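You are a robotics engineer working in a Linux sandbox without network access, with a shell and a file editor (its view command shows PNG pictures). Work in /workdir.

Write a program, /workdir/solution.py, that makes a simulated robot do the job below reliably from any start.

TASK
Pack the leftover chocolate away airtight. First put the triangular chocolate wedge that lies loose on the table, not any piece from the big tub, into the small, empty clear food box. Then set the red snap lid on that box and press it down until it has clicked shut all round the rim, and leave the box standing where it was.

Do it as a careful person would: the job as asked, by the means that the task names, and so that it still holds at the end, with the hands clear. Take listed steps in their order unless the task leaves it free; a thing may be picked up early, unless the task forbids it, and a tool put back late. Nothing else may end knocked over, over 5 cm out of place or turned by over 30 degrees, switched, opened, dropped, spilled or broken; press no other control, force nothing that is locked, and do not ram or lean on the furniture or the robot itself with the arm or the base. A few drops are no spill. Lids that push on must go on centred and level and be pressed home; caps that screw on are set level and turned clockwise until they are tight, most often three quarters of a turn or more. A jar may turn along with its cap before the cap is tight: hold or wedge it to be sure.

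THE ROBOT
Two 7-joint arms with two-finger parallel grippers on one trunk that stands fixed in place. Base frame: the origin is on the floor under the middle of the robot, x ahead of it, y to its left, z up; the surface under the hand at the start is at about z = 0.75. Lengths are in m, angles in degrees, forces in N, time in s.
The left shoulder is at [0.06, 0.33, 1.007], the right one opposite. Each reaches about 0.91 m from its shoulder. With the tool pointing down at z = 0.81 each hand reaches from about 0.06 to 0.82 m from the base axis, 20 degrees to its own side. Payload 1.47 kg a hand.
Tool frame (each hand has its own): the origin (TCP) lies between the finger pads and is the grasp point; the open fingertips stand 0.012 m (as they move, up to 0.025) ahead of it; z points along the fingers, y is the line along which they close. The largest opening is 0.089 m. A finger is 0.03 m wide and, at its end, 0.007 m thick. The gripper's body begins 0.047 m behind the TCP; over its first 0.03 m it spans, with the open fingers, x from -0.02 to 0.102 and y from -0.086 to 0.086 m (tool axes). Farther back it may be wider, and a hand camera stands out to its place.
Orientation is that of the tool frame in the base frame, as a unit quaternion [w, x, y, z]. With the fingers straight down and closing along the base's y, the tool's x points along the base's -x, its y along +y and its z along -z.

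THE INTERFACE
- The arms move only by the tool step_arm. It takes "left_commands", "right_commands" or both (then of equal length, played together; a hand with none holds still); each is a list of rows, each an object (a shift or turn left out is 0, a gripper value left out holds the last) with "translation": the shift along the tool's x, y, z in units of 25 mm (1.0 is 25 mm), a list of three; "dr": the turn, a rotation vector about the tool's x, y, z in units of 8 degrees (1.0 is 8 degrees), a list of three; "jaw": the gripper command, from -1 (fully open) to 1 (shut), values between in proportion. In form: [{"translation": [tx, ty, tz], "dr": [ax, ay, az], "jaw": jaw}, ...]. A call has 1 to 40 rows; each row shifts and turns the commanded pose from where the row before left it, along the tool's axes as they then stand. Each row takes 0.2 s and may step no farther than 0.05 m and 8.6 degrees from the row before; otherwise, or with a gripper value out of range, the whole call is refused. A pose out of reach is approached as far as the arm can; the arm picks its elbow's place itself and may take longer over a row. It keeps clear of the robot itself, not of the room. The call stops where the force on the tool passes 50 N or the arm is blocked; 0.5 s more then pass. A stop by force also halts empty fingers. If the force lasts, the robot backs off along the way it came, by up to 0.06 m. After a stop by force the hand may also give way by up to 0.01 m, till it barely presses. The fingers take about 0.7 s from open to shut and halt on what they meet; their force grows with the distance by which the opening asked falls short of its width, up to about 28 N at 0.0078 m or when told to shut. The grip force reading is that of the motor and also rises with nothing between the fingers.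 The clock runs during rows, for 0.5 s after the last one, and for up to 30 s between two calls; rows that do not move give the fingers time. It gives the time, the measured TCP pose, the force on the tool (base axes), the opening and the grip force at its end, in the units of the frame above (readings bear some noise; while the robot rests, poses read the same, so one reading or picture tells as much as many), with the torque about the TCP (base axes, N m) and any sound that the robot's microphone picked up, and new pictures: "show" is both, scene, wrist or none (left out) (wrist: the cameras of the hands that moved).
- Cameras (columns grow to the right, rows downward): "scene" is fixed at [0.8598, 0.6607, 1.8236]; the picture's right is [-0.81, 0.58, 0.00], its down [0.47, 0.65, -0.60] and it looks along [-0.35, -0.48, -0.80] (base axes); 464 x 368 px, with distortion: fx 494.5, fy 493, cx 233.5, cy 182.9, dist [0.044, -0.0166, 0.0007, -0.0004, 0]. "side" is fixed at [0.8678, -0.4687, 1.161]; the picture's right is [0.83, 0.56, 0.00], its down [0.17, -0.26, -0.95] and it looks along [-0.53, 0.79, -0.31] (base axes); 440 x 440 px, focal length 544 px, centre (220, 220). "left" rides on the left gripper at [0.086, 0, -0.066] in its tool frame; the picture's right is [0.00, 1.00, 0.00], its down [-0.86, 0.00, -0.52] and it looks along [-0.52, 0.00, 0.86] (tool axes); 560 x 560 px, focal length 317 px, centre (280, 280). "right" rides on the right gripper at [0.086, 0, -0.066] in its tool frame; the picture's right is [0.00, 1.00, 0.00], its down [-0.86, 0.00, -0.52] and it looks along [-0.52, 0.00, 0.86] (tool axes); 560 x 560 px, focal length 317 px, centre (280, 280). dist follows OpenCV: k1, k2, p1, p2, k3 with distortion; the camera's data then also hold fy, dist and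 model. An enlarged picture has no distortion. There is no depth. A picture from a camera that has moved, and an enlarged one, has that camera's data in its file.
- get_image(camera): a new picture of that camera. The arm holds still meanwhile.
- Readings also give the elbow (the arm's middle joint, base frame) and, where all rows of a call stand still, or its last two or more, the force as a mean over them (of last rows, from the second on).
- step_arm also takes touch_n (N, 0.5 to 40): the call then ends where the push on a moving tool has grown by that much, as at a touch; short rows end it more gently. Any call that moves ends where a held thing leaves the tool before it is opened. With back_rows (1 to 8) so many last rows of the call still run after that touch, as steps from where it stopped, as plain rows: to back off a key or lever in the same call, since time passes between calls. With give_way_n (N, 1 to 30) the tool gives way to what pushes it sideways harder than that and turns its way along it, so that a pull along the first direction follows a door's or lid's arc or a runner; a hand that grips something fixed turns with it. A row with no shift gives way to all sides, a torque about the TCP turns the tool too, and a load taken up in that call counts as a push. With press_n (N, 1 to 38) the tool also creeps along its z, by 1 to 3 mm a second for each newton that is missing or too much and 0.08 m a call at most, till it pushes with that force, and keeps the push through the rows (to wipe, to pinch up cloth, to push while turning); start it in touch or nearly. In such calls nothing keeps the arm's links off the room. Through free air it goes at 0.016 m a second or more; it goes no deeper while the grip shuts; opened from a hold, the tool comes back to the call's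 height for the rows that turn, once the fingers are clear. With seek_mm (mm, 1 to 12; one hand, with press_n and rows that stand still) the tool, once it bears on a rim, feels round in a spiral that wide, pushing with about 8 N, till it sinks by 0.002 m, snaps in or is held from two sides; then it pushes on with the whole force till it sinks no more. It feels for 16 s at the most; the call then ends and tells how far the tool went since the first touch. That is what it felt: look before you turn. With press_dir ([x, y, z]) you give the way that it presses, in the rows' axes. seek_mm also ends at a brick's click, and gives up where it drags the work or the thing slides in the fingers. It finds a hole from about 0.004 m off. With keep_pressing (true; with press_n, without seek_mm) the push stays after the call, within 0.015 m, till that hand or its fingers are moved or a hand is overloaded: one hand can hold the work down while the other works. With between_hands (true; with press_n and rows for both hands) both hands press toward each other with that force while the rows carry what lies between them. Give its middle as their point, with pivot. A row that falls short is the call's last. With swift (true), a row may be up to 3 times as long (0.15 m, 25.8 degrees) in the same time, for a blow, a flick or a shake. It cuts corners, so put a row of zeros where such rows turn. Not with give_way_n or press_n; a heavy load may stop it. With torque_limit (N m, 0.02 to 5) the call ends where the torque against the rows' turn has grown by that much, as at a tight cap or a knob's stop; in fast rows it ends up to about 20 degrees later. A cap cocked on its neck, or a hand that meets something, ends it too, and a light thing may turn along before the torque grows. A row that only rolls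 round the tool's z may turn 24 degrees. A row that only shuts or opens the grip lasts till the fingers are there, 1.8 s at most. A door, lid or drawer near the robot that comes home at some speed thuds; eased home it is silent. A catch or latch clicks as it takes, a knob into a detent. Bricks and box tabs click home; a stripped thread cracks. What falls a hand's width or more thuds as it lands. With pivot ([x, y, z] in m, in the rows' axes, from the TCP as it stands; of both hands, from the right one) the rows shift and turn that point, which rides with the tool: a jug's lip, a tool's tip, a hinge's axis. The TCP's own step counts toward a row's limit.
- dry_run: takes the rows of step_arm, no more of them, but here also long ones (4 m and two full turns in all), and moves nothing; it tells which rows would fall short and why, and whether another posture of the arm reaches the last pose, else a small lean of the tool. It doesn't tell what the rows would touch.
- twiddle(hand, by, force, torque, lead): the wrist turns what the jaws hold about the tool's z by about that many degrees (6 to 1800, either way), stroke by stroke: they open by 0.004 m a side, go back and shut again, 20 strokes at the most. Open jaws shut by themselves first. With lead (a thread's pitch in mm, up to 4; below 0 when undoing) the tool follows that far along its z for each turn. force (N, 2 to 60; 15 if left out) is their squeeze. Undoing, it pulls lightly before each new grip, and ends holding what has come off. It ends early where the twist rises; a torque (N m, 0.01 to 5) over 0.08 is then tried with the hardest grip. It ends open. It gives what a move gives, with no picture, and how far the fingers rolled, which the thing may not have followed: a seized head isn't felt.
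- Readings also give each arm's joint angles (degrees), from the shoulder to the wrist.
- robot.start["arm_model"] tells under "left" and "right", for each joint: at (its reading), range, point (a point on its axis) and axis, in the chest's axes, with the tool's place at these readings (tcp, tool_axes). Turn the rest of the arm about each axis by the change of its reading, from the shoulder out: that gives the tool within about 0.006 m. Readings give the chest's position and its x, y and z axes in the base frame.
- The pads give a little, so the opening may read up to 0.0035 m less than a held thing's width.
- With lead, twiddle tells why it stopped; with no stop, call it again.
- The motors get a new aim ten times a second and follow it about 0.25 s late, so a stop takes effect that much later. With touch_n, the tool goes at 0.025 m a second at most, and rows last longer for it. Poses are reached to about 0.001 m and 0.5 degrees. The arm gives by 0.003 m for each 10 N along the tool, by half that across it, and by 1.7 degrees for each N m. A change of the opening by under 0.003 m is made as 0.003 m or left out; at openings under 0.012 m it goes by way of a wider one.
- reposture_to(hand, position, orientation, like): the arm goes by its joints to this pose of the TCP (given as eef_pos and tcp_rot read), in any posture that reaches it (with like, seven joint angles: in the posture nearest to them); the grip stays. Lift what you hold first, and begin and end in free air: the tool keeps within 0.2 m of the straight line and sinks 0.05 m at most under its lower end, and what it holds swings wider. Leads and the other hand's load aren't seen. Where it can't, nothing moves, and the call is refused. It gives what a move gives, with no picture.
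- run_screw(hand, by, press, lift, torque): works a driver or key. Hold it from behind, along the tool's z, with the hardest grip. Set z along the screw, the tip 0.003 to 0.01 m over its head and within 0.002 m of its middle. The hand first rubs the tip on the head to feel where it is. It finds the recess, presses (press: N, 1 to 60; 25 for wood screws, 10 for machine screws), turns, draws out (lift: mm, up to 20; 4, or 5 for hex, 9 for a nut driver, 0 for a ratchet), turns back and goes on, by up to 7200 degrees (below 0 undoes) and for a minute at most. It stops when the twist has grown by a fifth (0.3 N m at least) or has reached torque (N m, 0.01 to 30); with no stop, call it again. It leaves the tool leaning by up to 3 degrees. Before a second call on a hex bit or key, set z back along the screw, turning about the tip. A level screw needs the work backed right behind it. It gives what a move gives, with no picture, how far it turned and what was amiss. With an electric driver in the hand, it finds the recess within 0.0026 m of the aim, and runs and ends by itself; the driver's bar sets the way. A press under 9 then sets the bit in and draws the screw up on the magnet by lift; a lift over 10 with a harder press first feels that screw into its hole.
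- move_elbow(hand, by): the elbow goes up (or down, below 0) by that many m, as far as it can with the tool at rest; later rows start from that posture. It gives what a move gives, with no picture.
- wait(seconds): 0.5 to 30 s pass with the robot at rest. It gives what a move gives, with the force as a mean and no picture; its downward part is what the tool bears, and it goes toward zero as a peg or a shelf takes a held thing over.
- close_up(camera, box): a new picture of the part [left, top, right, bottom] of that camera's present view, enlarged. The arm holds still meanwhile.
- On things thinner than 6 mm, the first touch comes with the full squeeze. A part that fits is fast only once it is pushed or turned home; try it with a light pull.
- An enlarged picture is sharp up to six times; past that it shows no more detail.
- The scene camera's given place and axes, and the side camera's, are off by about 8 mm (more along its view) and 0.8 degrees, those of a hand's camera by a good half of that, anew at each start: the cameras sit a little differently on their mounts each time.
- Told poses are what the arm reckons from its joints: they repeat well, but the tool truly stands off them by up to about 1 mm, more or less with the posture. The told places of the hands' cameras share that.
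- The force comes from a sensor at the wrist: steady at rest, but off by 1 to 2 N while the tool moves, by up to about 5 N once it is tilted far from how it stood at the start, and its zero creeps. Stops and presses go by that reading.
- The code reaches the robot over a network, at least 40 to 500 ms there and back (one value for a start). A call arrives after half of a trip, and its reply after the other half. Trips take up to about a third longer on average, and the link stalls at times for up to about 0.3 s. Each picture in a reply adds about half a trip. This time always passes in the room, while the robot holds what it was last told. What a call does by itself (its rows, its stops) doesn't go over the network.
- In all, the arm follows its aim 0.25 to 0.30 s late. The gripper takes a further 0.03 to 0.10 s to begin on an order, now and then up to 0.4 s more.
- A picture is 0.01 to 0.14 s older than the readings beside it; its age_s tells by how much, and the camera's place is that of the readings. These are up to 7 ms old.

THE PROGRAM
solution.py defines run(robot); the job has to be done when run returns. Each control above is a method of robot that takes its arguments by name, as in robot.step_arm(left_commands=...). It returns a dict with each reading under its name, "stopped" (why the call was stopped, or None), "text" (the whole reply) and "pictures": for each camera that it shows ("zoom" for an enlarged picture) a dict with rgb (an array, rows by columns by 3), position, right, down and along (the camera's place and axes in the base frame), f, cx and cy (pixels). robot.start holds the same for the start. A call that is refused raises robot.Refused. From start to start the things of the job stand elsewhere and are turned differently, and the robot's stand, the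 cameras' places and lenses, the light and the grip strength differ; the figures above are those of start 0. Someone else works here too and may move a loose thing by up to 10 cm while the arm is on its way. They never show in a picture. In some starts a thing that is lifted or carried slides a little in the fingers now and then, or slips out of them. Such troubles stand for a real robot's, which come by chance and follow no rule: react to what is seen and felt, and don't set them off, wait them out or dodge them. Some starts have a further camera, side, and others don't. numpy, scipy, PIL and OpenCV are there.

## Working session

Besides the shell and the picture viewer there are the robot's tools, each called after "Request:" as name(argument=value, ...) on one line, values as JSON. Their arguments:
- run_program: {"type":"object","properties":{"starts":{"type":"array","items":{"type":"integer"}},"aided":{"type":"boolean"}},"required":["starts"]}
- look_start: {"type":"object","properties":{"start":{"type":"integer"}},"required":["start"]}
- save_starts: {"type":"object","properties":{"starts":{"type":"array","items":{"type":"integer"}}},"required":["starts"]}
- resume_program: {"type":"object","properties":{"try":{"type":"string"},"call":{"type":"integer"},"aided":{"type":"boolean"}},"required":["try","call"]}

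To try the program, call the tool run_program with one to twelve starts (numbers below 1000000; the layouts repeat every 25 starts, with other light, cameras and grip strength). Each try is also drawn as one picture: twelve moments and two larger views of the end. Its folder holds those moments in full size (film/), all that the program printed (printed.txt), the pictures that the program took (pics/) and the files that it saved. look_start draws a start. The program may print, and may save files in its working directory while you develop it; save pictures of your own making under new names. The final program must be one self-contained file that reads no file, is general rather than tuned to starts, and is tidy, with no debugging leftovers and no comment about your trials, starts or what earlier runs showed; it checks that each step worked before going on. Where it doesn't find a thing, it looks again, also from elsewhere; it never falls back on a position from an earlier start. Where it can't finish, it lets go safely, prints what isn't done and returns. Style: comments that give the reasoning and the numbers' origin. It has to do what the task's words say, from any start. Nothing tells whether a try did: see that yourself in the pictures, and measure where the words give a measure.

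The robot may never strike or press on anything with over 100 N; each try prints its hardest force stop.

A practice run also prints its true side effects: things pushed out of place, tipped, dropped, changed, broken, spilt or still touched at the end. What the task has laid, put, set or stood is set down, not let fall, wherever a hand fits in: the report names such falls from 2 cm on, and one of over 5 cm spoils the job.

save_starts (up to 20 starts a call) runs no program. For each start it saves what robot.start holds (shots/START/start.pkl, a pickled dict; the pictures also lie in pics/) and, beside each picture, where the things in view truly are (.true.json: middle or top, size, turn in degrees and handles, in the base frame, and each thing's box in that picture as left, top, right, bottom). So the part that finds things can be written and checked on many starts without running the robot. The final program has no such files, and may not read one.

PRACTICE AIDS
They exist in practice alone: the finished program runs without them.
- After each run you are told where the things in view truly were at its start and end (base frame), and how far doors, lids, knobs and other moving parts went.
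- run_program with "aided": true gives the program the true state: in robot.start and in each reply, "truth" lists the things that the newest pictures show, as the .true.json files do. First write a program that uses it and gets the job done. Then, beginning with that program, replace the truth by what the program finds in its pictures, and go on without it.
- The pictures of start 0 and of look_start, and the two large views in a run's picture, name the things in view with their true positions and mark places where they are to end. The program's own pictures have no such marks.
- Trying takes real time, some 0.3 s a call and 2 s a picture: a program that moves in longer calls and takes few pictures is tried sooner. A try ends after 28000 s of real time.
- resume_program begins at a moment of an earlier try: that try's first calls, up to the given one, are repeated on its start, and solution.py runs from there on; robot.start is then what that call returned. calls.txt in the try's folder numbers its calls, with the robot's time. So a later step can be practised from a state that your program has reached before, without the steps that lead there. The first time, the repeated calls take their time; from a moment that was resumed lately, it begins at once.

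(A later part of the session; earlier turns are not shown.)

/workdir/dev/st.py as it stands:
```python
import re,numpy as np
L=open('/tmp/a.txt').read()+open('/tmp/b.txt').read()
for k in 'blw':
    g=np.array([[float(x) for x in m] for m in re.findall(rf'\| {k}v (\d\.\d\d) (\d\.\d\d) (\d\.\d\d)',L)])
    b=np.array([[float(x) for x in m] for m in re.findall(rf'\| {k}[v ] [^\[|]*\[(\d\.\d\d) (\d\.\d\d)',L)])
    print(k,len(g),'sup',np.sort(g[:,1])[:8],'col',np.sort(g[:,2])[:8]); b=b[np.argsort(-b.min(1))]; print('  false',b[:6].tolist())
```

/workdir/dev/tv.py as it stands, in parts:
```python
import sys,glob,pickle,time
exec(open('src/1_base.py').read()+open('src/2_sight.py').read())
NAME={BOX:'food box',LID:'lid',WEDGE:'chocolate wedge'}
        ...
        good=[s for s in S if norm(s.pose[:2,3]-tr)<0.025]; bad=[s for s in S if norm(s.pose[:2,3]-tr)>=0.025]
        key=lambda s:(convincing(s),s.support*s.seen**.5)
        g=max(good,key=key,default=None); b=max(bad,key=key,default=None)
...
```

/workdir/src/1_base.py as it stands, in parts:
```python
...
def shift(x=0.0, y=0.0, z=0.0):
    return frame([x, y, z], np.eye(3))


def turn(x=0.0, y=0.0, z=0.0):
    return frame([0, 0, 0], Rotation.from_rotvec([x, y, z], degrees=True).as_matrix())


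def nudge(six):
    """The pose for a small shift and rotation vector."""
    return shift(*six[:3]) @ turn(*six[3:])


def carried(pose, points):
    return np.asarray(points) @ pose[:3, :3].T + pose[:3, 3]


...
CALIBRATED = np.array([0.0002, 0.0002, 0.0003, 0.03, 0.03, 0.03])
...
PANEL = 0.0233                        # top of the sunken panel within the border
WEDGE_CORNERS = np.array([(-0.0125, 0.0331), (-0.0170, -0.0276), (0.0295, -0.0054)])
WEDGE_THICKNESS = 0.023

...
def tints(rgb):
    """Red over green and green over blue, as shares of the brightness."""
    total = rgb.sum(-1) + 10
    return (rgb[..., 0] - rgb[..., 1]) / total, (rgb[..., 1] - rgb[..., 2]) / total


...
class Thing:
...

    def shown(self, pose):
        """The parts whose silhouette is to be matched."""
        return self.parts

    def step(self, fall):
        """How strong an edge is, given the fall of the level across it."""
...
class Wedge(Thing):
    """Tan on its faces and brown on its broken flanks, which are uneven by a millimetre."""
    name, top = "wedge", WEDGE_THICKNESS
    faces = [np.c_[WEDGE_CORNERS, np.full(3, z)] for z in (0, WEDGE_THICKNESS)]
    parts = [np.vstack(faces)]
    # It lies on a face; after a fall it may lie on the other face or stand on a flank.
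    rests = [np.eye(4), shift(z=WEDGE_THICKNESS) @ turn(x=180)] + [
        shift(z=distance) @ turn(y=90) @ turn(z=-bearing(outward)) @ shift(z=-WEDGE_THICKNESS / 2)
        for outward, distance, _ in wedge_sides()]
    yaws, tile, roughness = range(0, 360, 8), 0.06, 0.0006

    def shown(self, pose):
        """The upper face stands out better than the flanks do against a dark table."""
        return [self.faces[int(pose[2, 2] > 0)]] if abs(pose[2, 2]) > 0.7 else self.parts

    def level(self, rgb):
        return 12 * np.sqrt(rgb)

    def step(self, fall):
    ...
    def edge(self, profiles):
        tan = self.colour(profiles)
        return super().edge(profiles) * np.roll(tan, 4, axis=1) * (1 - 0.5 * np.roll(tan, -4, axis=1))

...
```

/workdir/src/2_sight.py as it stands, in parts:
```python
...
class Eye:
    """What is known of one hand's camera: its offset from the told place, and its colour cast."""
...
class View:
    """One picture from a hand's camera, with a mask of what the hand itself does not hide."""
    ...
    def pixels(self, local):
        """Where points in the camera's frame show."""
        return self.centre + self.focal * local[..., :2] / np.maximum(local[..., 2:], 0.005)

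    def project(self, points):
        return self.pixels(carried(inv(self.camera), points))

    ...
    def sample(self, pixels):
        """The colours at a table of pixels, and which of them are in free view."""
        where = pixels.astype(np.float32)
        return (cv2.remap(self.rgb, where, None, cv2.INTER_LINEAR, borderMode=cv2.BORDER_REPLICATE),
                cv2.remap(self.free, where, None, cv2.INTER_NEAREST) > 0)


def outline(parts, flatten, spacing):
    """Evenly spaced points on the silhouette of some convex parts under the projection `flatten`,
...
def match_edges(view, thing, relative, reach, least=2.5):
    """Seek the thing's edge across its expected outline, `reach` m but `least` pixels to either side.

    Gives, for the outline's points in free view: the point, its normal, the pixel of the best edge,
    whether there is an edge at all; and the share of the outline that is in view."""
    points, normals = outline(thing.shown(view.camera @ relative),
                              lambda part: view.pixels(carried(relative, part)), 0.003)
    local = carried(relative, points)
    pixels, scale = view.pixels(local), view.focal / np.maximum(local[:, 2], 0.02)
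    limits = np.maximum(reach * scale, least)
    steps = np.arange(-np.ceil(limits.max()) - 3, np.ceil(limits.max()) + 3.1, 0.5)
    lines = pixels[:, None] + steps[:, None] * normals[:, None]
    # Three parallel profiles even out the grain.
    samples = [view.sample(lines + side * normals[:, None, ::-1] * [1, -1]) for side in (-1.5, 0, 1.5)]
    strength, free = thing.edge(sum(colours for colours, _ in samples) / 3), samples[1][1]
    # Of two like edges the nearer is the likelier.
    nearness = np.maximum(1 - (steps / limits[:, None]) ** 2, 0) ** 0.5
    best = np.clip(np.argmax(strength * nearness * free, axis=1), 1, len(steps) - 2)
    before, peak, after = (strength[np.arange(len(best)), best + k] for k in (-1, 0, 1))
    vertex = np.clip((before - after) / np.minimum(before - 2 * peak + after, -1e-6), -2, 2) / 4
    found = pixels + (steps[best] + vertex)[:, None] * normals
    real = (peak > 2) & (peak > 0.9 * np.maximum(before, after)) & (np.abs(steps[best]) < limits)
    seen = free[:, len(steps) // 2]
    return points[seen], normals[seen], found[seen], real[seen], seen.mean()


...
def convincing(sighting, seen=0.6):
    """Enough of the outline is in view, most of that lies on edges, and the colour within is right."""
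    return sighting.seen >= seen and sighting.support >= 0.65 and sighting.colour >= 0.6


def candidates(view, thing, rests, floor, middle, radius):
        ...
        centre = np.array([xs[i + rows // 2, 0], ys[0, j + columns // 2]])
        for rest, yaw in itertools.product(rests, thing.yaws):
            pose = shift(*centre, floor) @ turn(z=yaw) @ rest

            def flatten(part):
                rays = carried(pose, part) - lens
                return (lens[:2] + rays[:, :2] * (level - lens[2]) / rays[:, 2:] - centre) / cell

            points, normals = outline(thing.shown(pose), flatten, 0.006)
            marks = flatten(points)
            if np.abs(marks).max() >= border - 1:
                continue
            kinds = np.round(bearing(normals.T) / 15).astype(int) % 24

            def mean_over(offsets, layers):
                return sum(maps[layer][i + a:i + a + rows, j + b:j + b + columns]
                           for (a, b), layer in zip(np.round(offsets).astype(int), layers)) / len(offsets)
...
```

View /workdir/view/a.png

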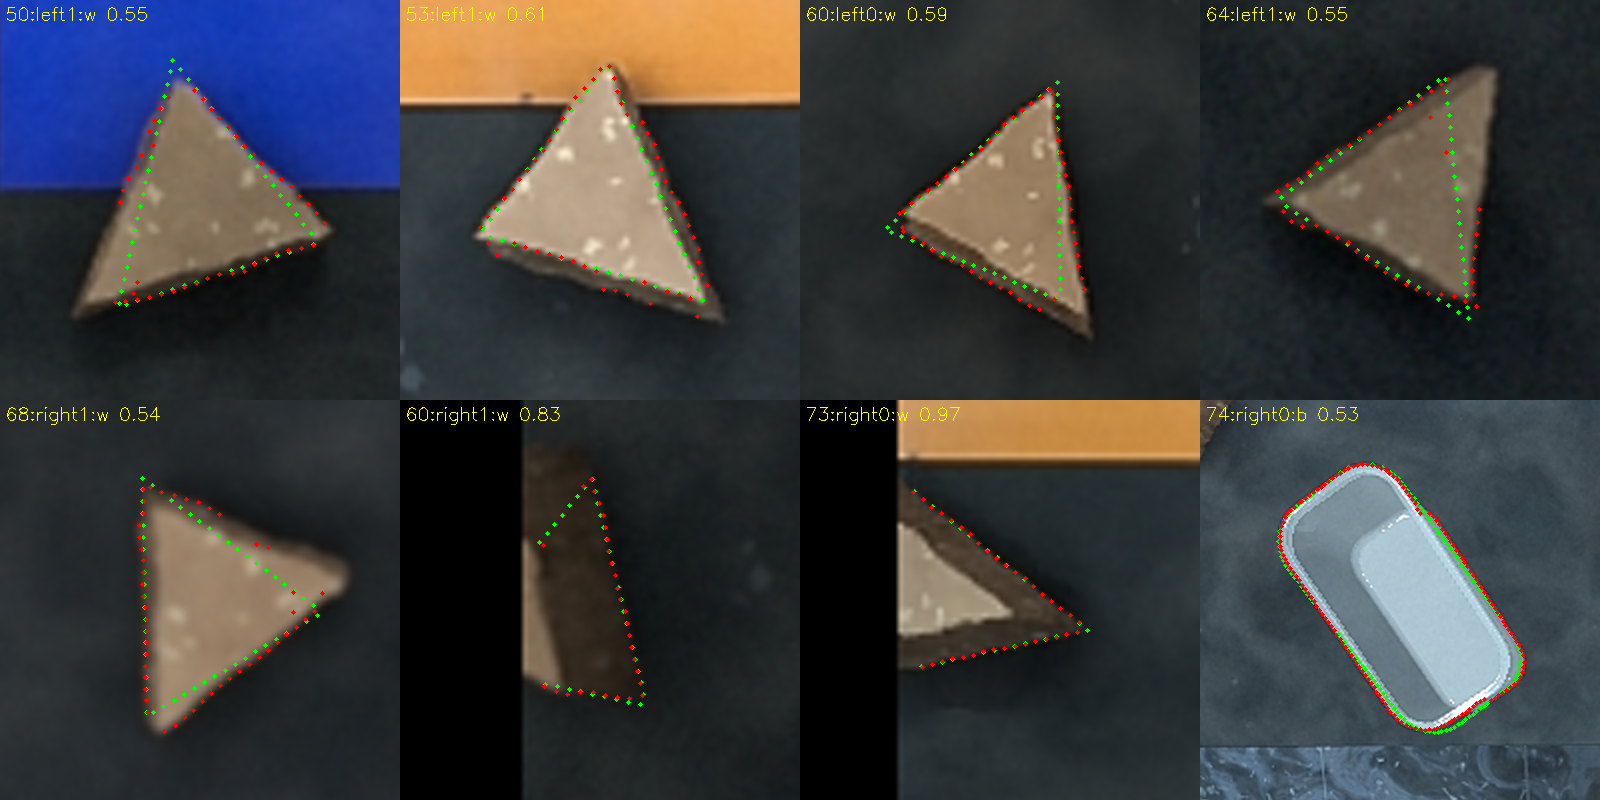

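```bash
cd /workdir; cat > dev/wfit.py <<'E'
import sys; sys.path.insert(0,'dev')
from tv import *
from scipy.optimize import least_squares
M={'022_start12':[-0.00017,0.00621,-0.01701,0,-.03,.35],'022_start20':[-0.00336,-0.00113,0.00882,.12,-.14,.23]}
ims=[]
for run,m in M.items():
    eye=Eye(); eye.mount=nudge(m); eye.doubt=CALIBRATED; eye.gain=np.ones(3,np.float32)*[1.06,1,.96]; eye.gain=eye.gain.astype(np.float32)
    ps=[pickle.load(open(f,'rb')) for f in sorted(glob.glob(f'runs/{run}/left_cho*.pkl'))]; vs=[View(eye,p,0.089) for p in ps]
    t=ps[0]['truth']['chocolate wedge']; pose=shift(*t['centre'][:2],0.75)@turn(z=t['yaw'])
    top=np.array([(-20,30.5),(-24.5,-30.2),(22,-8)])/1000; x=np.r_[(top*1.1).ravel(),top.ravel()]
    for L in (0.004,0.003,0.002,0.002):
        obs=[]
        for v in vs:
            rel=inv(v.camera)@pose
            for face in (0,1):
                for i in range(3):
                    V=np.c_[x.reshape(6,2),[0]*3+[.023]*3]; a,b=3*face+i,3*face+(i+1)%3
                    nrm=np.cross(V[(i+1)%3]-V[i],V[3+i]-V[i]); cam=inv(rel)[:3,3]; facing=nrm@(cam-V[i])/norm(nrm)/norm(cam-V[i])
                    if abs(facing)<0.25 or (face==0 and facing<0): continue
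                    u=np.linspace(.05,.95,30)[:,None]; U=v.pixels(carried(rel,V[a]*(1-u)+V[b]*u)); d=U[-1]-U[0]; n=np.array([d[1],-d[0]])/norm(d)
                    s=np.arange(-1,1.001,0.02)*L*v.focal/norm(cam); c,_=v.sample(U[:,None]+s[:,None]*n)
                    g=norm(gaussian_filter1d(np.sqrt(c),6,axis=1,order=1),axis=-1); obs.append((v,rel,a,b,u,n,U+s[g.argmax(1)][:,None]*n,v.focal/norm(cam)))
        def res(x):
            V=np.c_[x.reshape(6,2),[0]*3+[.023]*3]
            return np.concatenate([(v.pixels(carried(rel,V[a]*(1-u)+V[b]*u))-F)@n/sc*1000 for v,rel,a,b,u,n,F,sc in obs])
        o=least_squares(res,x,loss='soft_l1',f_scale=0.5,x_scale=0.001); x=o.x
    print(run,np.round(x.reshape(6,2)*1000,1).tolist(),np.percentile(np.abs(o.fun),[50,90]),[sum(1 for q in obs if q[2]==k) for k in range(6)])
    V=np.c_[x.reshape(6,2),[0]*3+[.023]*3]
    for v,p in zip(vs,ps):
        im=p['rgb'][...,::-1].copy(); U=np.round(v.project(carried(pose,V))).astype(np.int32)
        cv2.polylines(im,[U[:3]],True,(0,0,255),1); cv2.polylines(im,[U[3:]],True,(0,255,0),1); ims.append(cv2.resize(im[100:460,100:460],(300,300),interpolation=cv2.INTER_AREA))
cv2.imwrite('view/a.png',np.vstack([np.hstack(ims[:6]),np.hstack(ims[6:])]))
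E
python dev/wfit.py
```

```text
022_start12 [[-22.3, 31.6], [284.0, 4129.1], [-1528.3, 1416.5], [47.9, 955.8], [-291.9, -3647.0], [-63.6, 69.8]] [0.93314772 1.74133304] [2, 0, 0, 4, 0, 0]Traceback (most recent call last):
  File "/workdir/dev/wfit.py", line 26, in <module>
    o=least_squares(res,x,loss='soft_l1',f_scale=0.5,x_scale=0.001); x=o.x
    return func(*args, **kwargs)
    vector_fun = VectorFunction(
        fun_wrapped,
    ...<6 lines>...
        workers=workers
    )
    self._update_fun()
    ~~~~~~~~~~~~~~~~^^
    self.f = self.fun_wrapped(xp_copy(self.x))
             ~~~~~~~~~~~~~~~~^^^^^^^^^^^^^^^^^
    return np.atleast_1d(self.fun(x))
                         ~~~~~~~~^^^
    return self.f(x, *self.args, **self.kwargs)
           ~~~~~~^^^^^^^^^^^^^^^^^^^^^^^^^^^^^^
  File "/workdir/dev/wfit.py", line 25, in res
    return np.concatenate([(v.pixels(carried(rel,V[a]*(1-u)+V[b]*u))-F)@n/sc*1000 for v,rel,a,b,u,n,F,sc in obs])
           ~~~~~~~~~~~~~~^^^^^^^^^^^^^^^^^^^^^^^^^^^^^^^^^^^^^^^^^^^^^^^^^^^^^^^^^^^^^^^^^^^^^^^^^^^^^^^^^^^^^^^^
ValueError: need at least one array to concatenate
```

View /workdir/view/a.png

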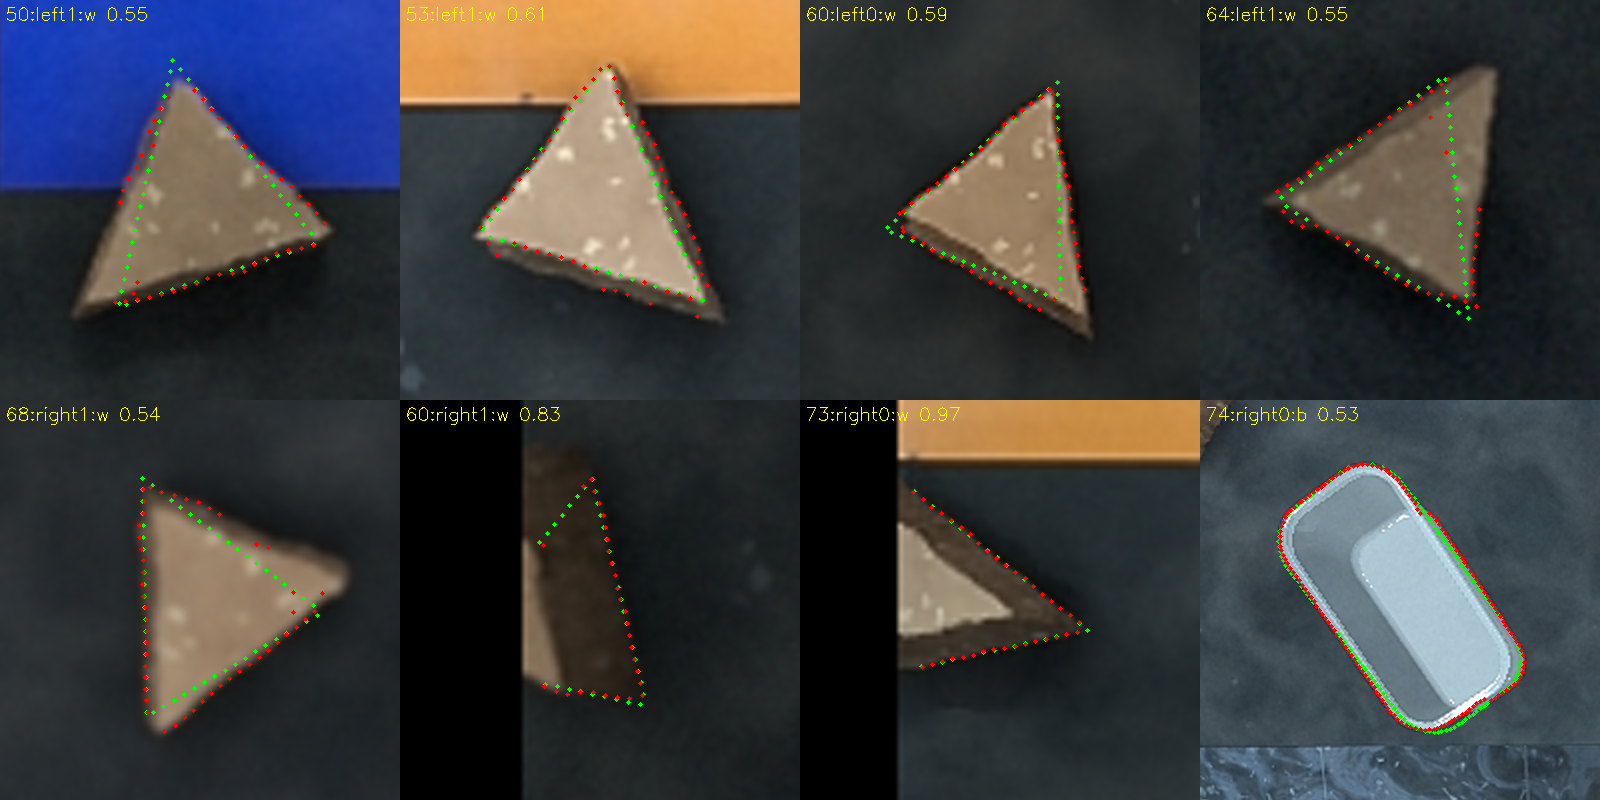

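```bash
cd /workdir; sed -i 's|for v,rel,a,b,u,n,F,sc in obs\])$|for v,rel,a,b,u,n,F,sc in obs]+[(x-np.r_[(top*1.1).ravel(),top.ravel()])*300])|; s/abs(facing)<0.25/abs(facing)<0.12/' dev/wfit.py; python dev/wfit.py
```

```text
022_start12 [[-22.0, 33.2], [-25.7, -33.3], [24.8, -8.2], [-20.7, 30.0], [-23.9, -30.2], [21.1, -8.0]] [0.28093366 0.71330892] [2, 0, 3, 4, 3, 5]
022_start20 [[-19.8, 31.9], [-25.2, -32.6], [25.1, -10.0], [-18.9, 29.5], [-24.0, -30.7], [21.8, -9.6]] [0.32203434 0.74599317] [2, 1, 3, 4, 5, 5]
```

View /workdir/view/a.png

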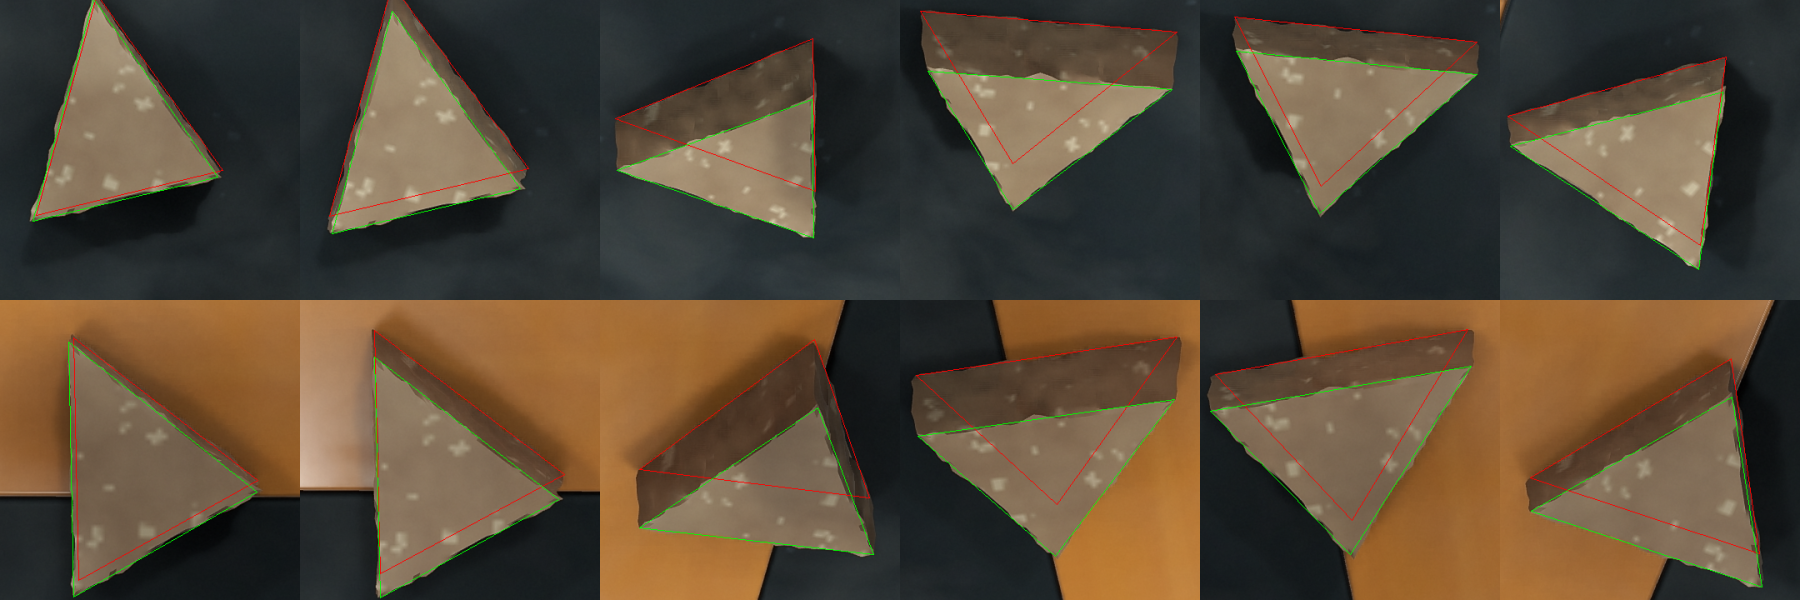

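```bash
cd /workdir; python - <<'E'
s=open('src/1_base.py').read()
s=s.replace('''WEDGE_CORNERS = np.array([(-0.0125, 0.0331), (-0.0170, -0.0276), (0.0295, -0.0054)])
''','''WEDGE_CORNERS = np.array([(-0.0137, 0.0363), (-0.0184, -0.0302), (0.0323, -0.0062)])   # its lower face
WEDGE_TAPER = 0.91                    # the upper face is this much smaller
''')
s=s.replace('''    faces = [np.c_[WEDGE_CORNERS, np.full(3, z)] for z in (0, WEDGE_THICKNESS)]
    parts = [np.vstack(faces)]
''','''    parts = [np.r_[np.c_[WEDGE_CORNERS, np.zeros(3)], np.c_[WEDGE_TAPER * WEDGE_CORNERS, np.full(3, top)]]]
''')
s=s.replace('''    def shown(self, pose):
        """The upper face stands out better than the flanks do against a dark table."""
        return [self.faces[int(pose[2, 2] > 0)]] if abs(pose[2, 2]) > 0.7 else self.parts

''','')
s=s.replace('''    def shown(self, pose):
        """The parts whose silhouette is to be matched."""
        return self.parts

''','')
s=s.replace('(1 - 0.5 * np.roll(tan, -4, axis=1))','(1 - 0.85 * np.roll(tan, -4, axis=1))')
s=s.replace('''        return 12 * np.sqrt(rgb)
''','''        """Hue counts for more than brightness, which differs between its own faces."""
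        return np.stack([300 * tint for tint in tints(rgb)] + [5 * np.sqrt(rgb.sum(-1))], axis=-1)
''')
s=s.replace('range(0, 360, 8), 0.06, 0.0006','range(0, 360, 8), 0.06, 0.0008')
open('src/1_base.py','w').write(s)
s=open('src/2_sight.py').read()
s=s.replace('''outline(thing.shown(view.camera @ relative),
                              lambda''','outline(thing.parts, lambda').replace('thing.shown(pose)','thing.parts')
open('src/2_sight.py','w').write(s)
s=open('dev/tv.py').read().replace('thing.shown(pose)','thing.parts')
s=s.replace("key=lambda s:(convincing(s),s.support*s.seen**.5)","key=lambda s:(convincing(s),s.seen>0.6,s.support*s.seen**.5*(s.colour>.5))")
open('dev/tv.py','w').write(s)
E
export OMP_NUM_THREADS=1 OPENBLAS_NUM_THREADS=1; python dev/tv.py 'runs/023*/*.pkl' > /tmp/a.txt & python dev/tv.py 'runs/024*/*.pkl' > /tmp/b.txt; wait; cat /tmp/a.txt /tmp/b.txt | grep -E '!|FALSE';python dev/st.py
```

```text
start56/left0.p | bv 1.00 1.00 1.00+ [0.67 0.15] e 4 | l  --------------  [0.33 0.00]     | wv 1.00 0.29 0.98! [0.34 0.99] e17
start56/right0. | bv 1.00 0.99 0.99+ [0.63 0.72] e 5 | lv 1.00 0.96 1.00+ [0.22 0.38] e 2 | wv 1.00 0.49 0.98! e 8
start66/left1.p | bv 1.00 0.99 1.00+ [0.49 0.44] e 8 | lv 0.70 0.98 1.00+ [0.22 0.40] e 5 | wv 1.00 0.60 1.00! [0.40 0.86] e13
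start70/left0.p | bv 1.00 1.00 1.00+ [0.41 0.50] e 5 | l  --------------  [0.45 0.01]     | wv 1.00 0.59 0.96! [0.53 0.97] e 5
start70/right0. | bv 1.00 0.98 0.99+ [0.60 0.60] e 2 | lv 1.00 0.99 1.00+ [0.16 0.70] e 5 | wv 0.88 0.52 1.00! [0.36 0.84] e16
start74/right0. | bv 1.00 0.53 0.60! [0.61 0.33] e14 | lv 1.00 1.00 1.00+ [0.20 0.32] e 3 | w  --------------  [0.39 0.78]    
start91/left1.p | bv 1.00 0.99 0.99+ [0.51 0.35] e 5 | lv 0.72 0.98 1.00+ [0.31 0.72] e 2 | wv 1.00 0.63 1.00! [0.41 0.82] e 9
b 70 sup [0.53 0.81 0.84 0.86 0.88 0.9  0.93 0.94] col [0.6  0.78 0.79 0.82 0.83 0.84 0.86 0.93]
  false [[0.63, 0.72], [0.6, 0.6], [0.6, 0.6], [0.6, 0.6], [0.68, 0.57], [0.65, 0.56]]
l 57 sup [0.88 0.89 0.91 0.94 0.96 0.97 0.97 0.97] col [0.99 0.99 0.99 1.   1.   1.   1.   1.  ]
  false [[1.0, 1.0], [0.93, 0.96], [0.78, 0.98], [0.77, 0.99], [0.75, 0.99], [0.74, 0.98]]
w 68 sup [0.29 0.49 0.52 0.59 0.6  0.63 0.66 0.73] col [0.74 0.77 0.82 0.87 0.89 0.89 0.9  0.91]
  false [[0.63, 0.97], [0.6, 0.95], [0.53, 0.97], [0.51, 0.92], [0.51, 0.96], [0.51, 0.58]]
```

```bash
cd /workdir; sed -i "s/print(a,\[.*//" dev/crop.py; python dev/crop.py 56:left0:w 56:right0:w 66:left1:w 70:left0:w 70:right0:w 91:left1:w 56:left1:w 66:left0:w
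```

```text
(no output)
```

View /workdir/view/a.png

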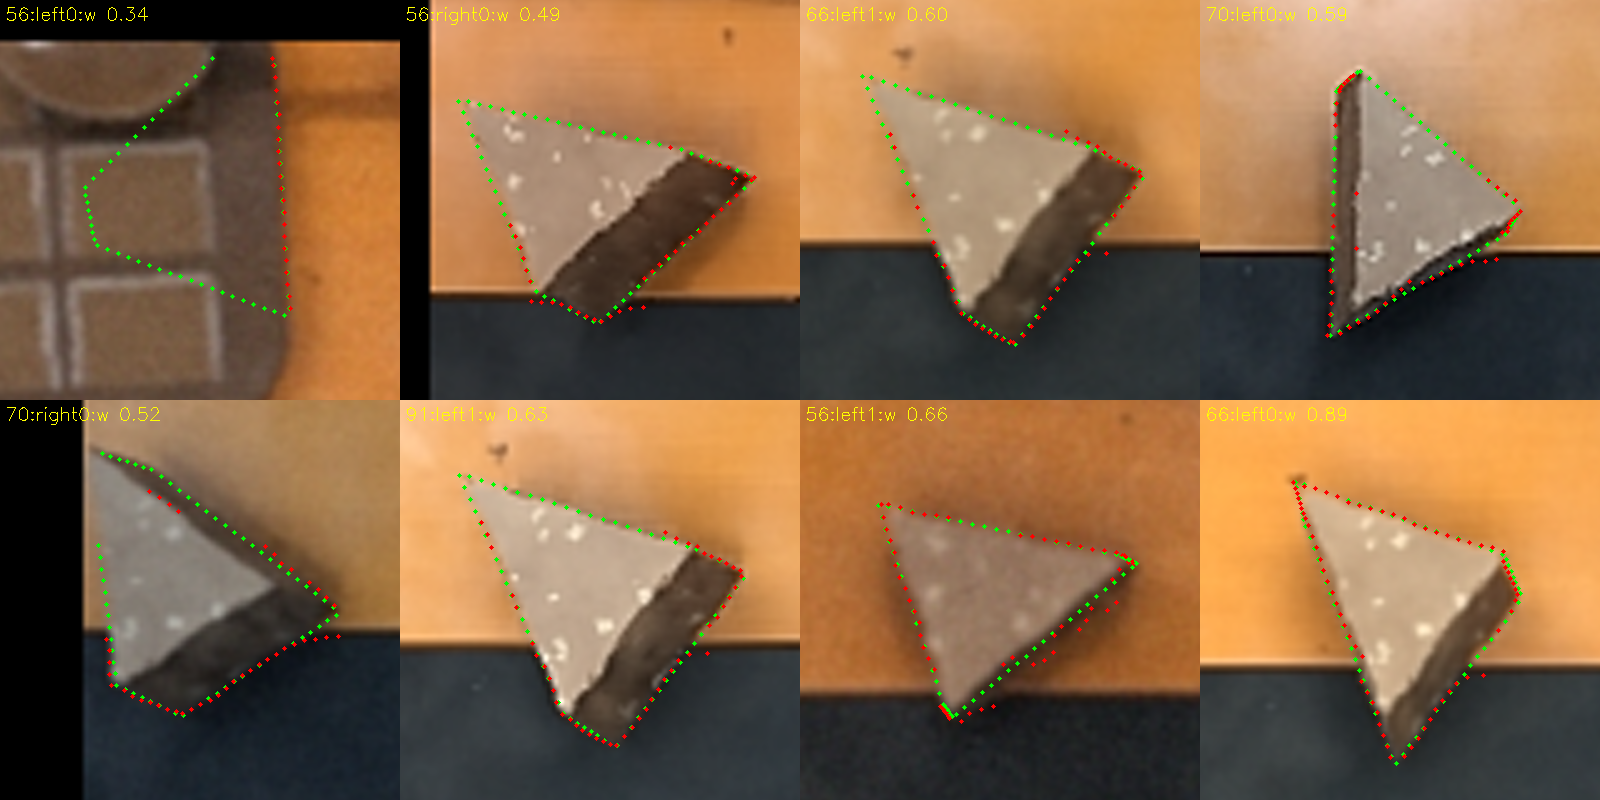

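```bash
cd /workdir; python - <<'E'
s=open('src/1_base.py').read()
s=s.replace('(1 - 0.85 * np.roll(tan, -4, axis=1))','(2.5 - 1.8 * np.roll(tan, -4, axis=1))')
open('src/1_base.py','w').write(s)
E
export OMP_NUM_THREADS=1 OPENBLAS_NUM_THREADS=1; python dev/tv.py 'runs/023*/*.pkl' > /tmp/a.txt & python dev/tv.py 'runs/024*/*.pkl' > /tmp/b.txt; wait; cat /tmp/a.txt /tmp/b.txt | grep -E '!|FALSE';python dev/st.py
```

```text
start50/left0.p | bv 1.00 1.00 1.00+ [0.53 0.07] e 8 | l  0.47 0.99 1.00  [0.29 0.22] e 4 | wv 1.00 0.88 0.94+ [0.66 0.97]FALSE e16
start54/left0.p | bv 1.00 1.00 1.00+ [0.50 0.09] e 8 | l  --------------  [0.38 0.55]     | wv 1.00 0.97 0.99+ [0.69 0.96]FALSE e 4
start56/left1.p | bv 0.76 0.99 1.00+ [0.46 0.52] e 8 | l  0.47 0.99 1.00  [0.70 0.97] e 7 | wv 1.00 0.95 0.98+ [0.67 0.98]FALSE e14
start61/left0.p | bv 1.00 0.99 1.00+ [0.56 0.32] e22 | l  --------------  [0.79 0.00]     | wv 1.00 1.00 0.95+ [0.68 0.89]FALSE e17
start69/left0.p | bv 1.00 1.00 0.99+ [0.50 0.05] e 1 | l  --------------  [0.81 0.00]     | wv 1.00 0.95 0.97+ [0.66 0.99]FALSE e14
start74/right0. | bv 1.00 0.53 0.60! [0.61 0.33] e14 | lv 1.00 1.00 1.00+ [0.20 0.32] e 3 | w  --------------  [0.45 0.77]    
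b 70 sup [0.53 0.81 0.84 0.86 0.88 0.9  0.93 0.94] col [0.6  0.78 0.79 0.82 0.83 0.84 0.86 0.93]
  false [[0.63, 0.72], [0.6, 0.6], [0.6, 0.6], [0.6, 0.6], [0.68, 0.57], [0.65, 0.56]]
l 57 sup [0.88 0.89 0.91 0.94 0.96 0.97 0.97 0.97] col [0.99 0.99 0.99 1.   1.   1.   1.   1.  ]
  false [[1.0, 1.0], [0.93, 0.96], [0.78, 0.98], [0.77, 0.99], [0.75, 0.99], [0.74, 0.98]]
w 68 sup [0.68 0.73 0.74 0.74 0.77 0.8  0.8  0.83] col [0.74 0.76 0.87 0.89 0.9  0.9  0.91 0.91]
  false [[0.69, 0.96], [0.68, 0.89], [0.67, 0.98], [0.66, 0.97], [0.66, 0.99], [0.64, 0.97]]
```

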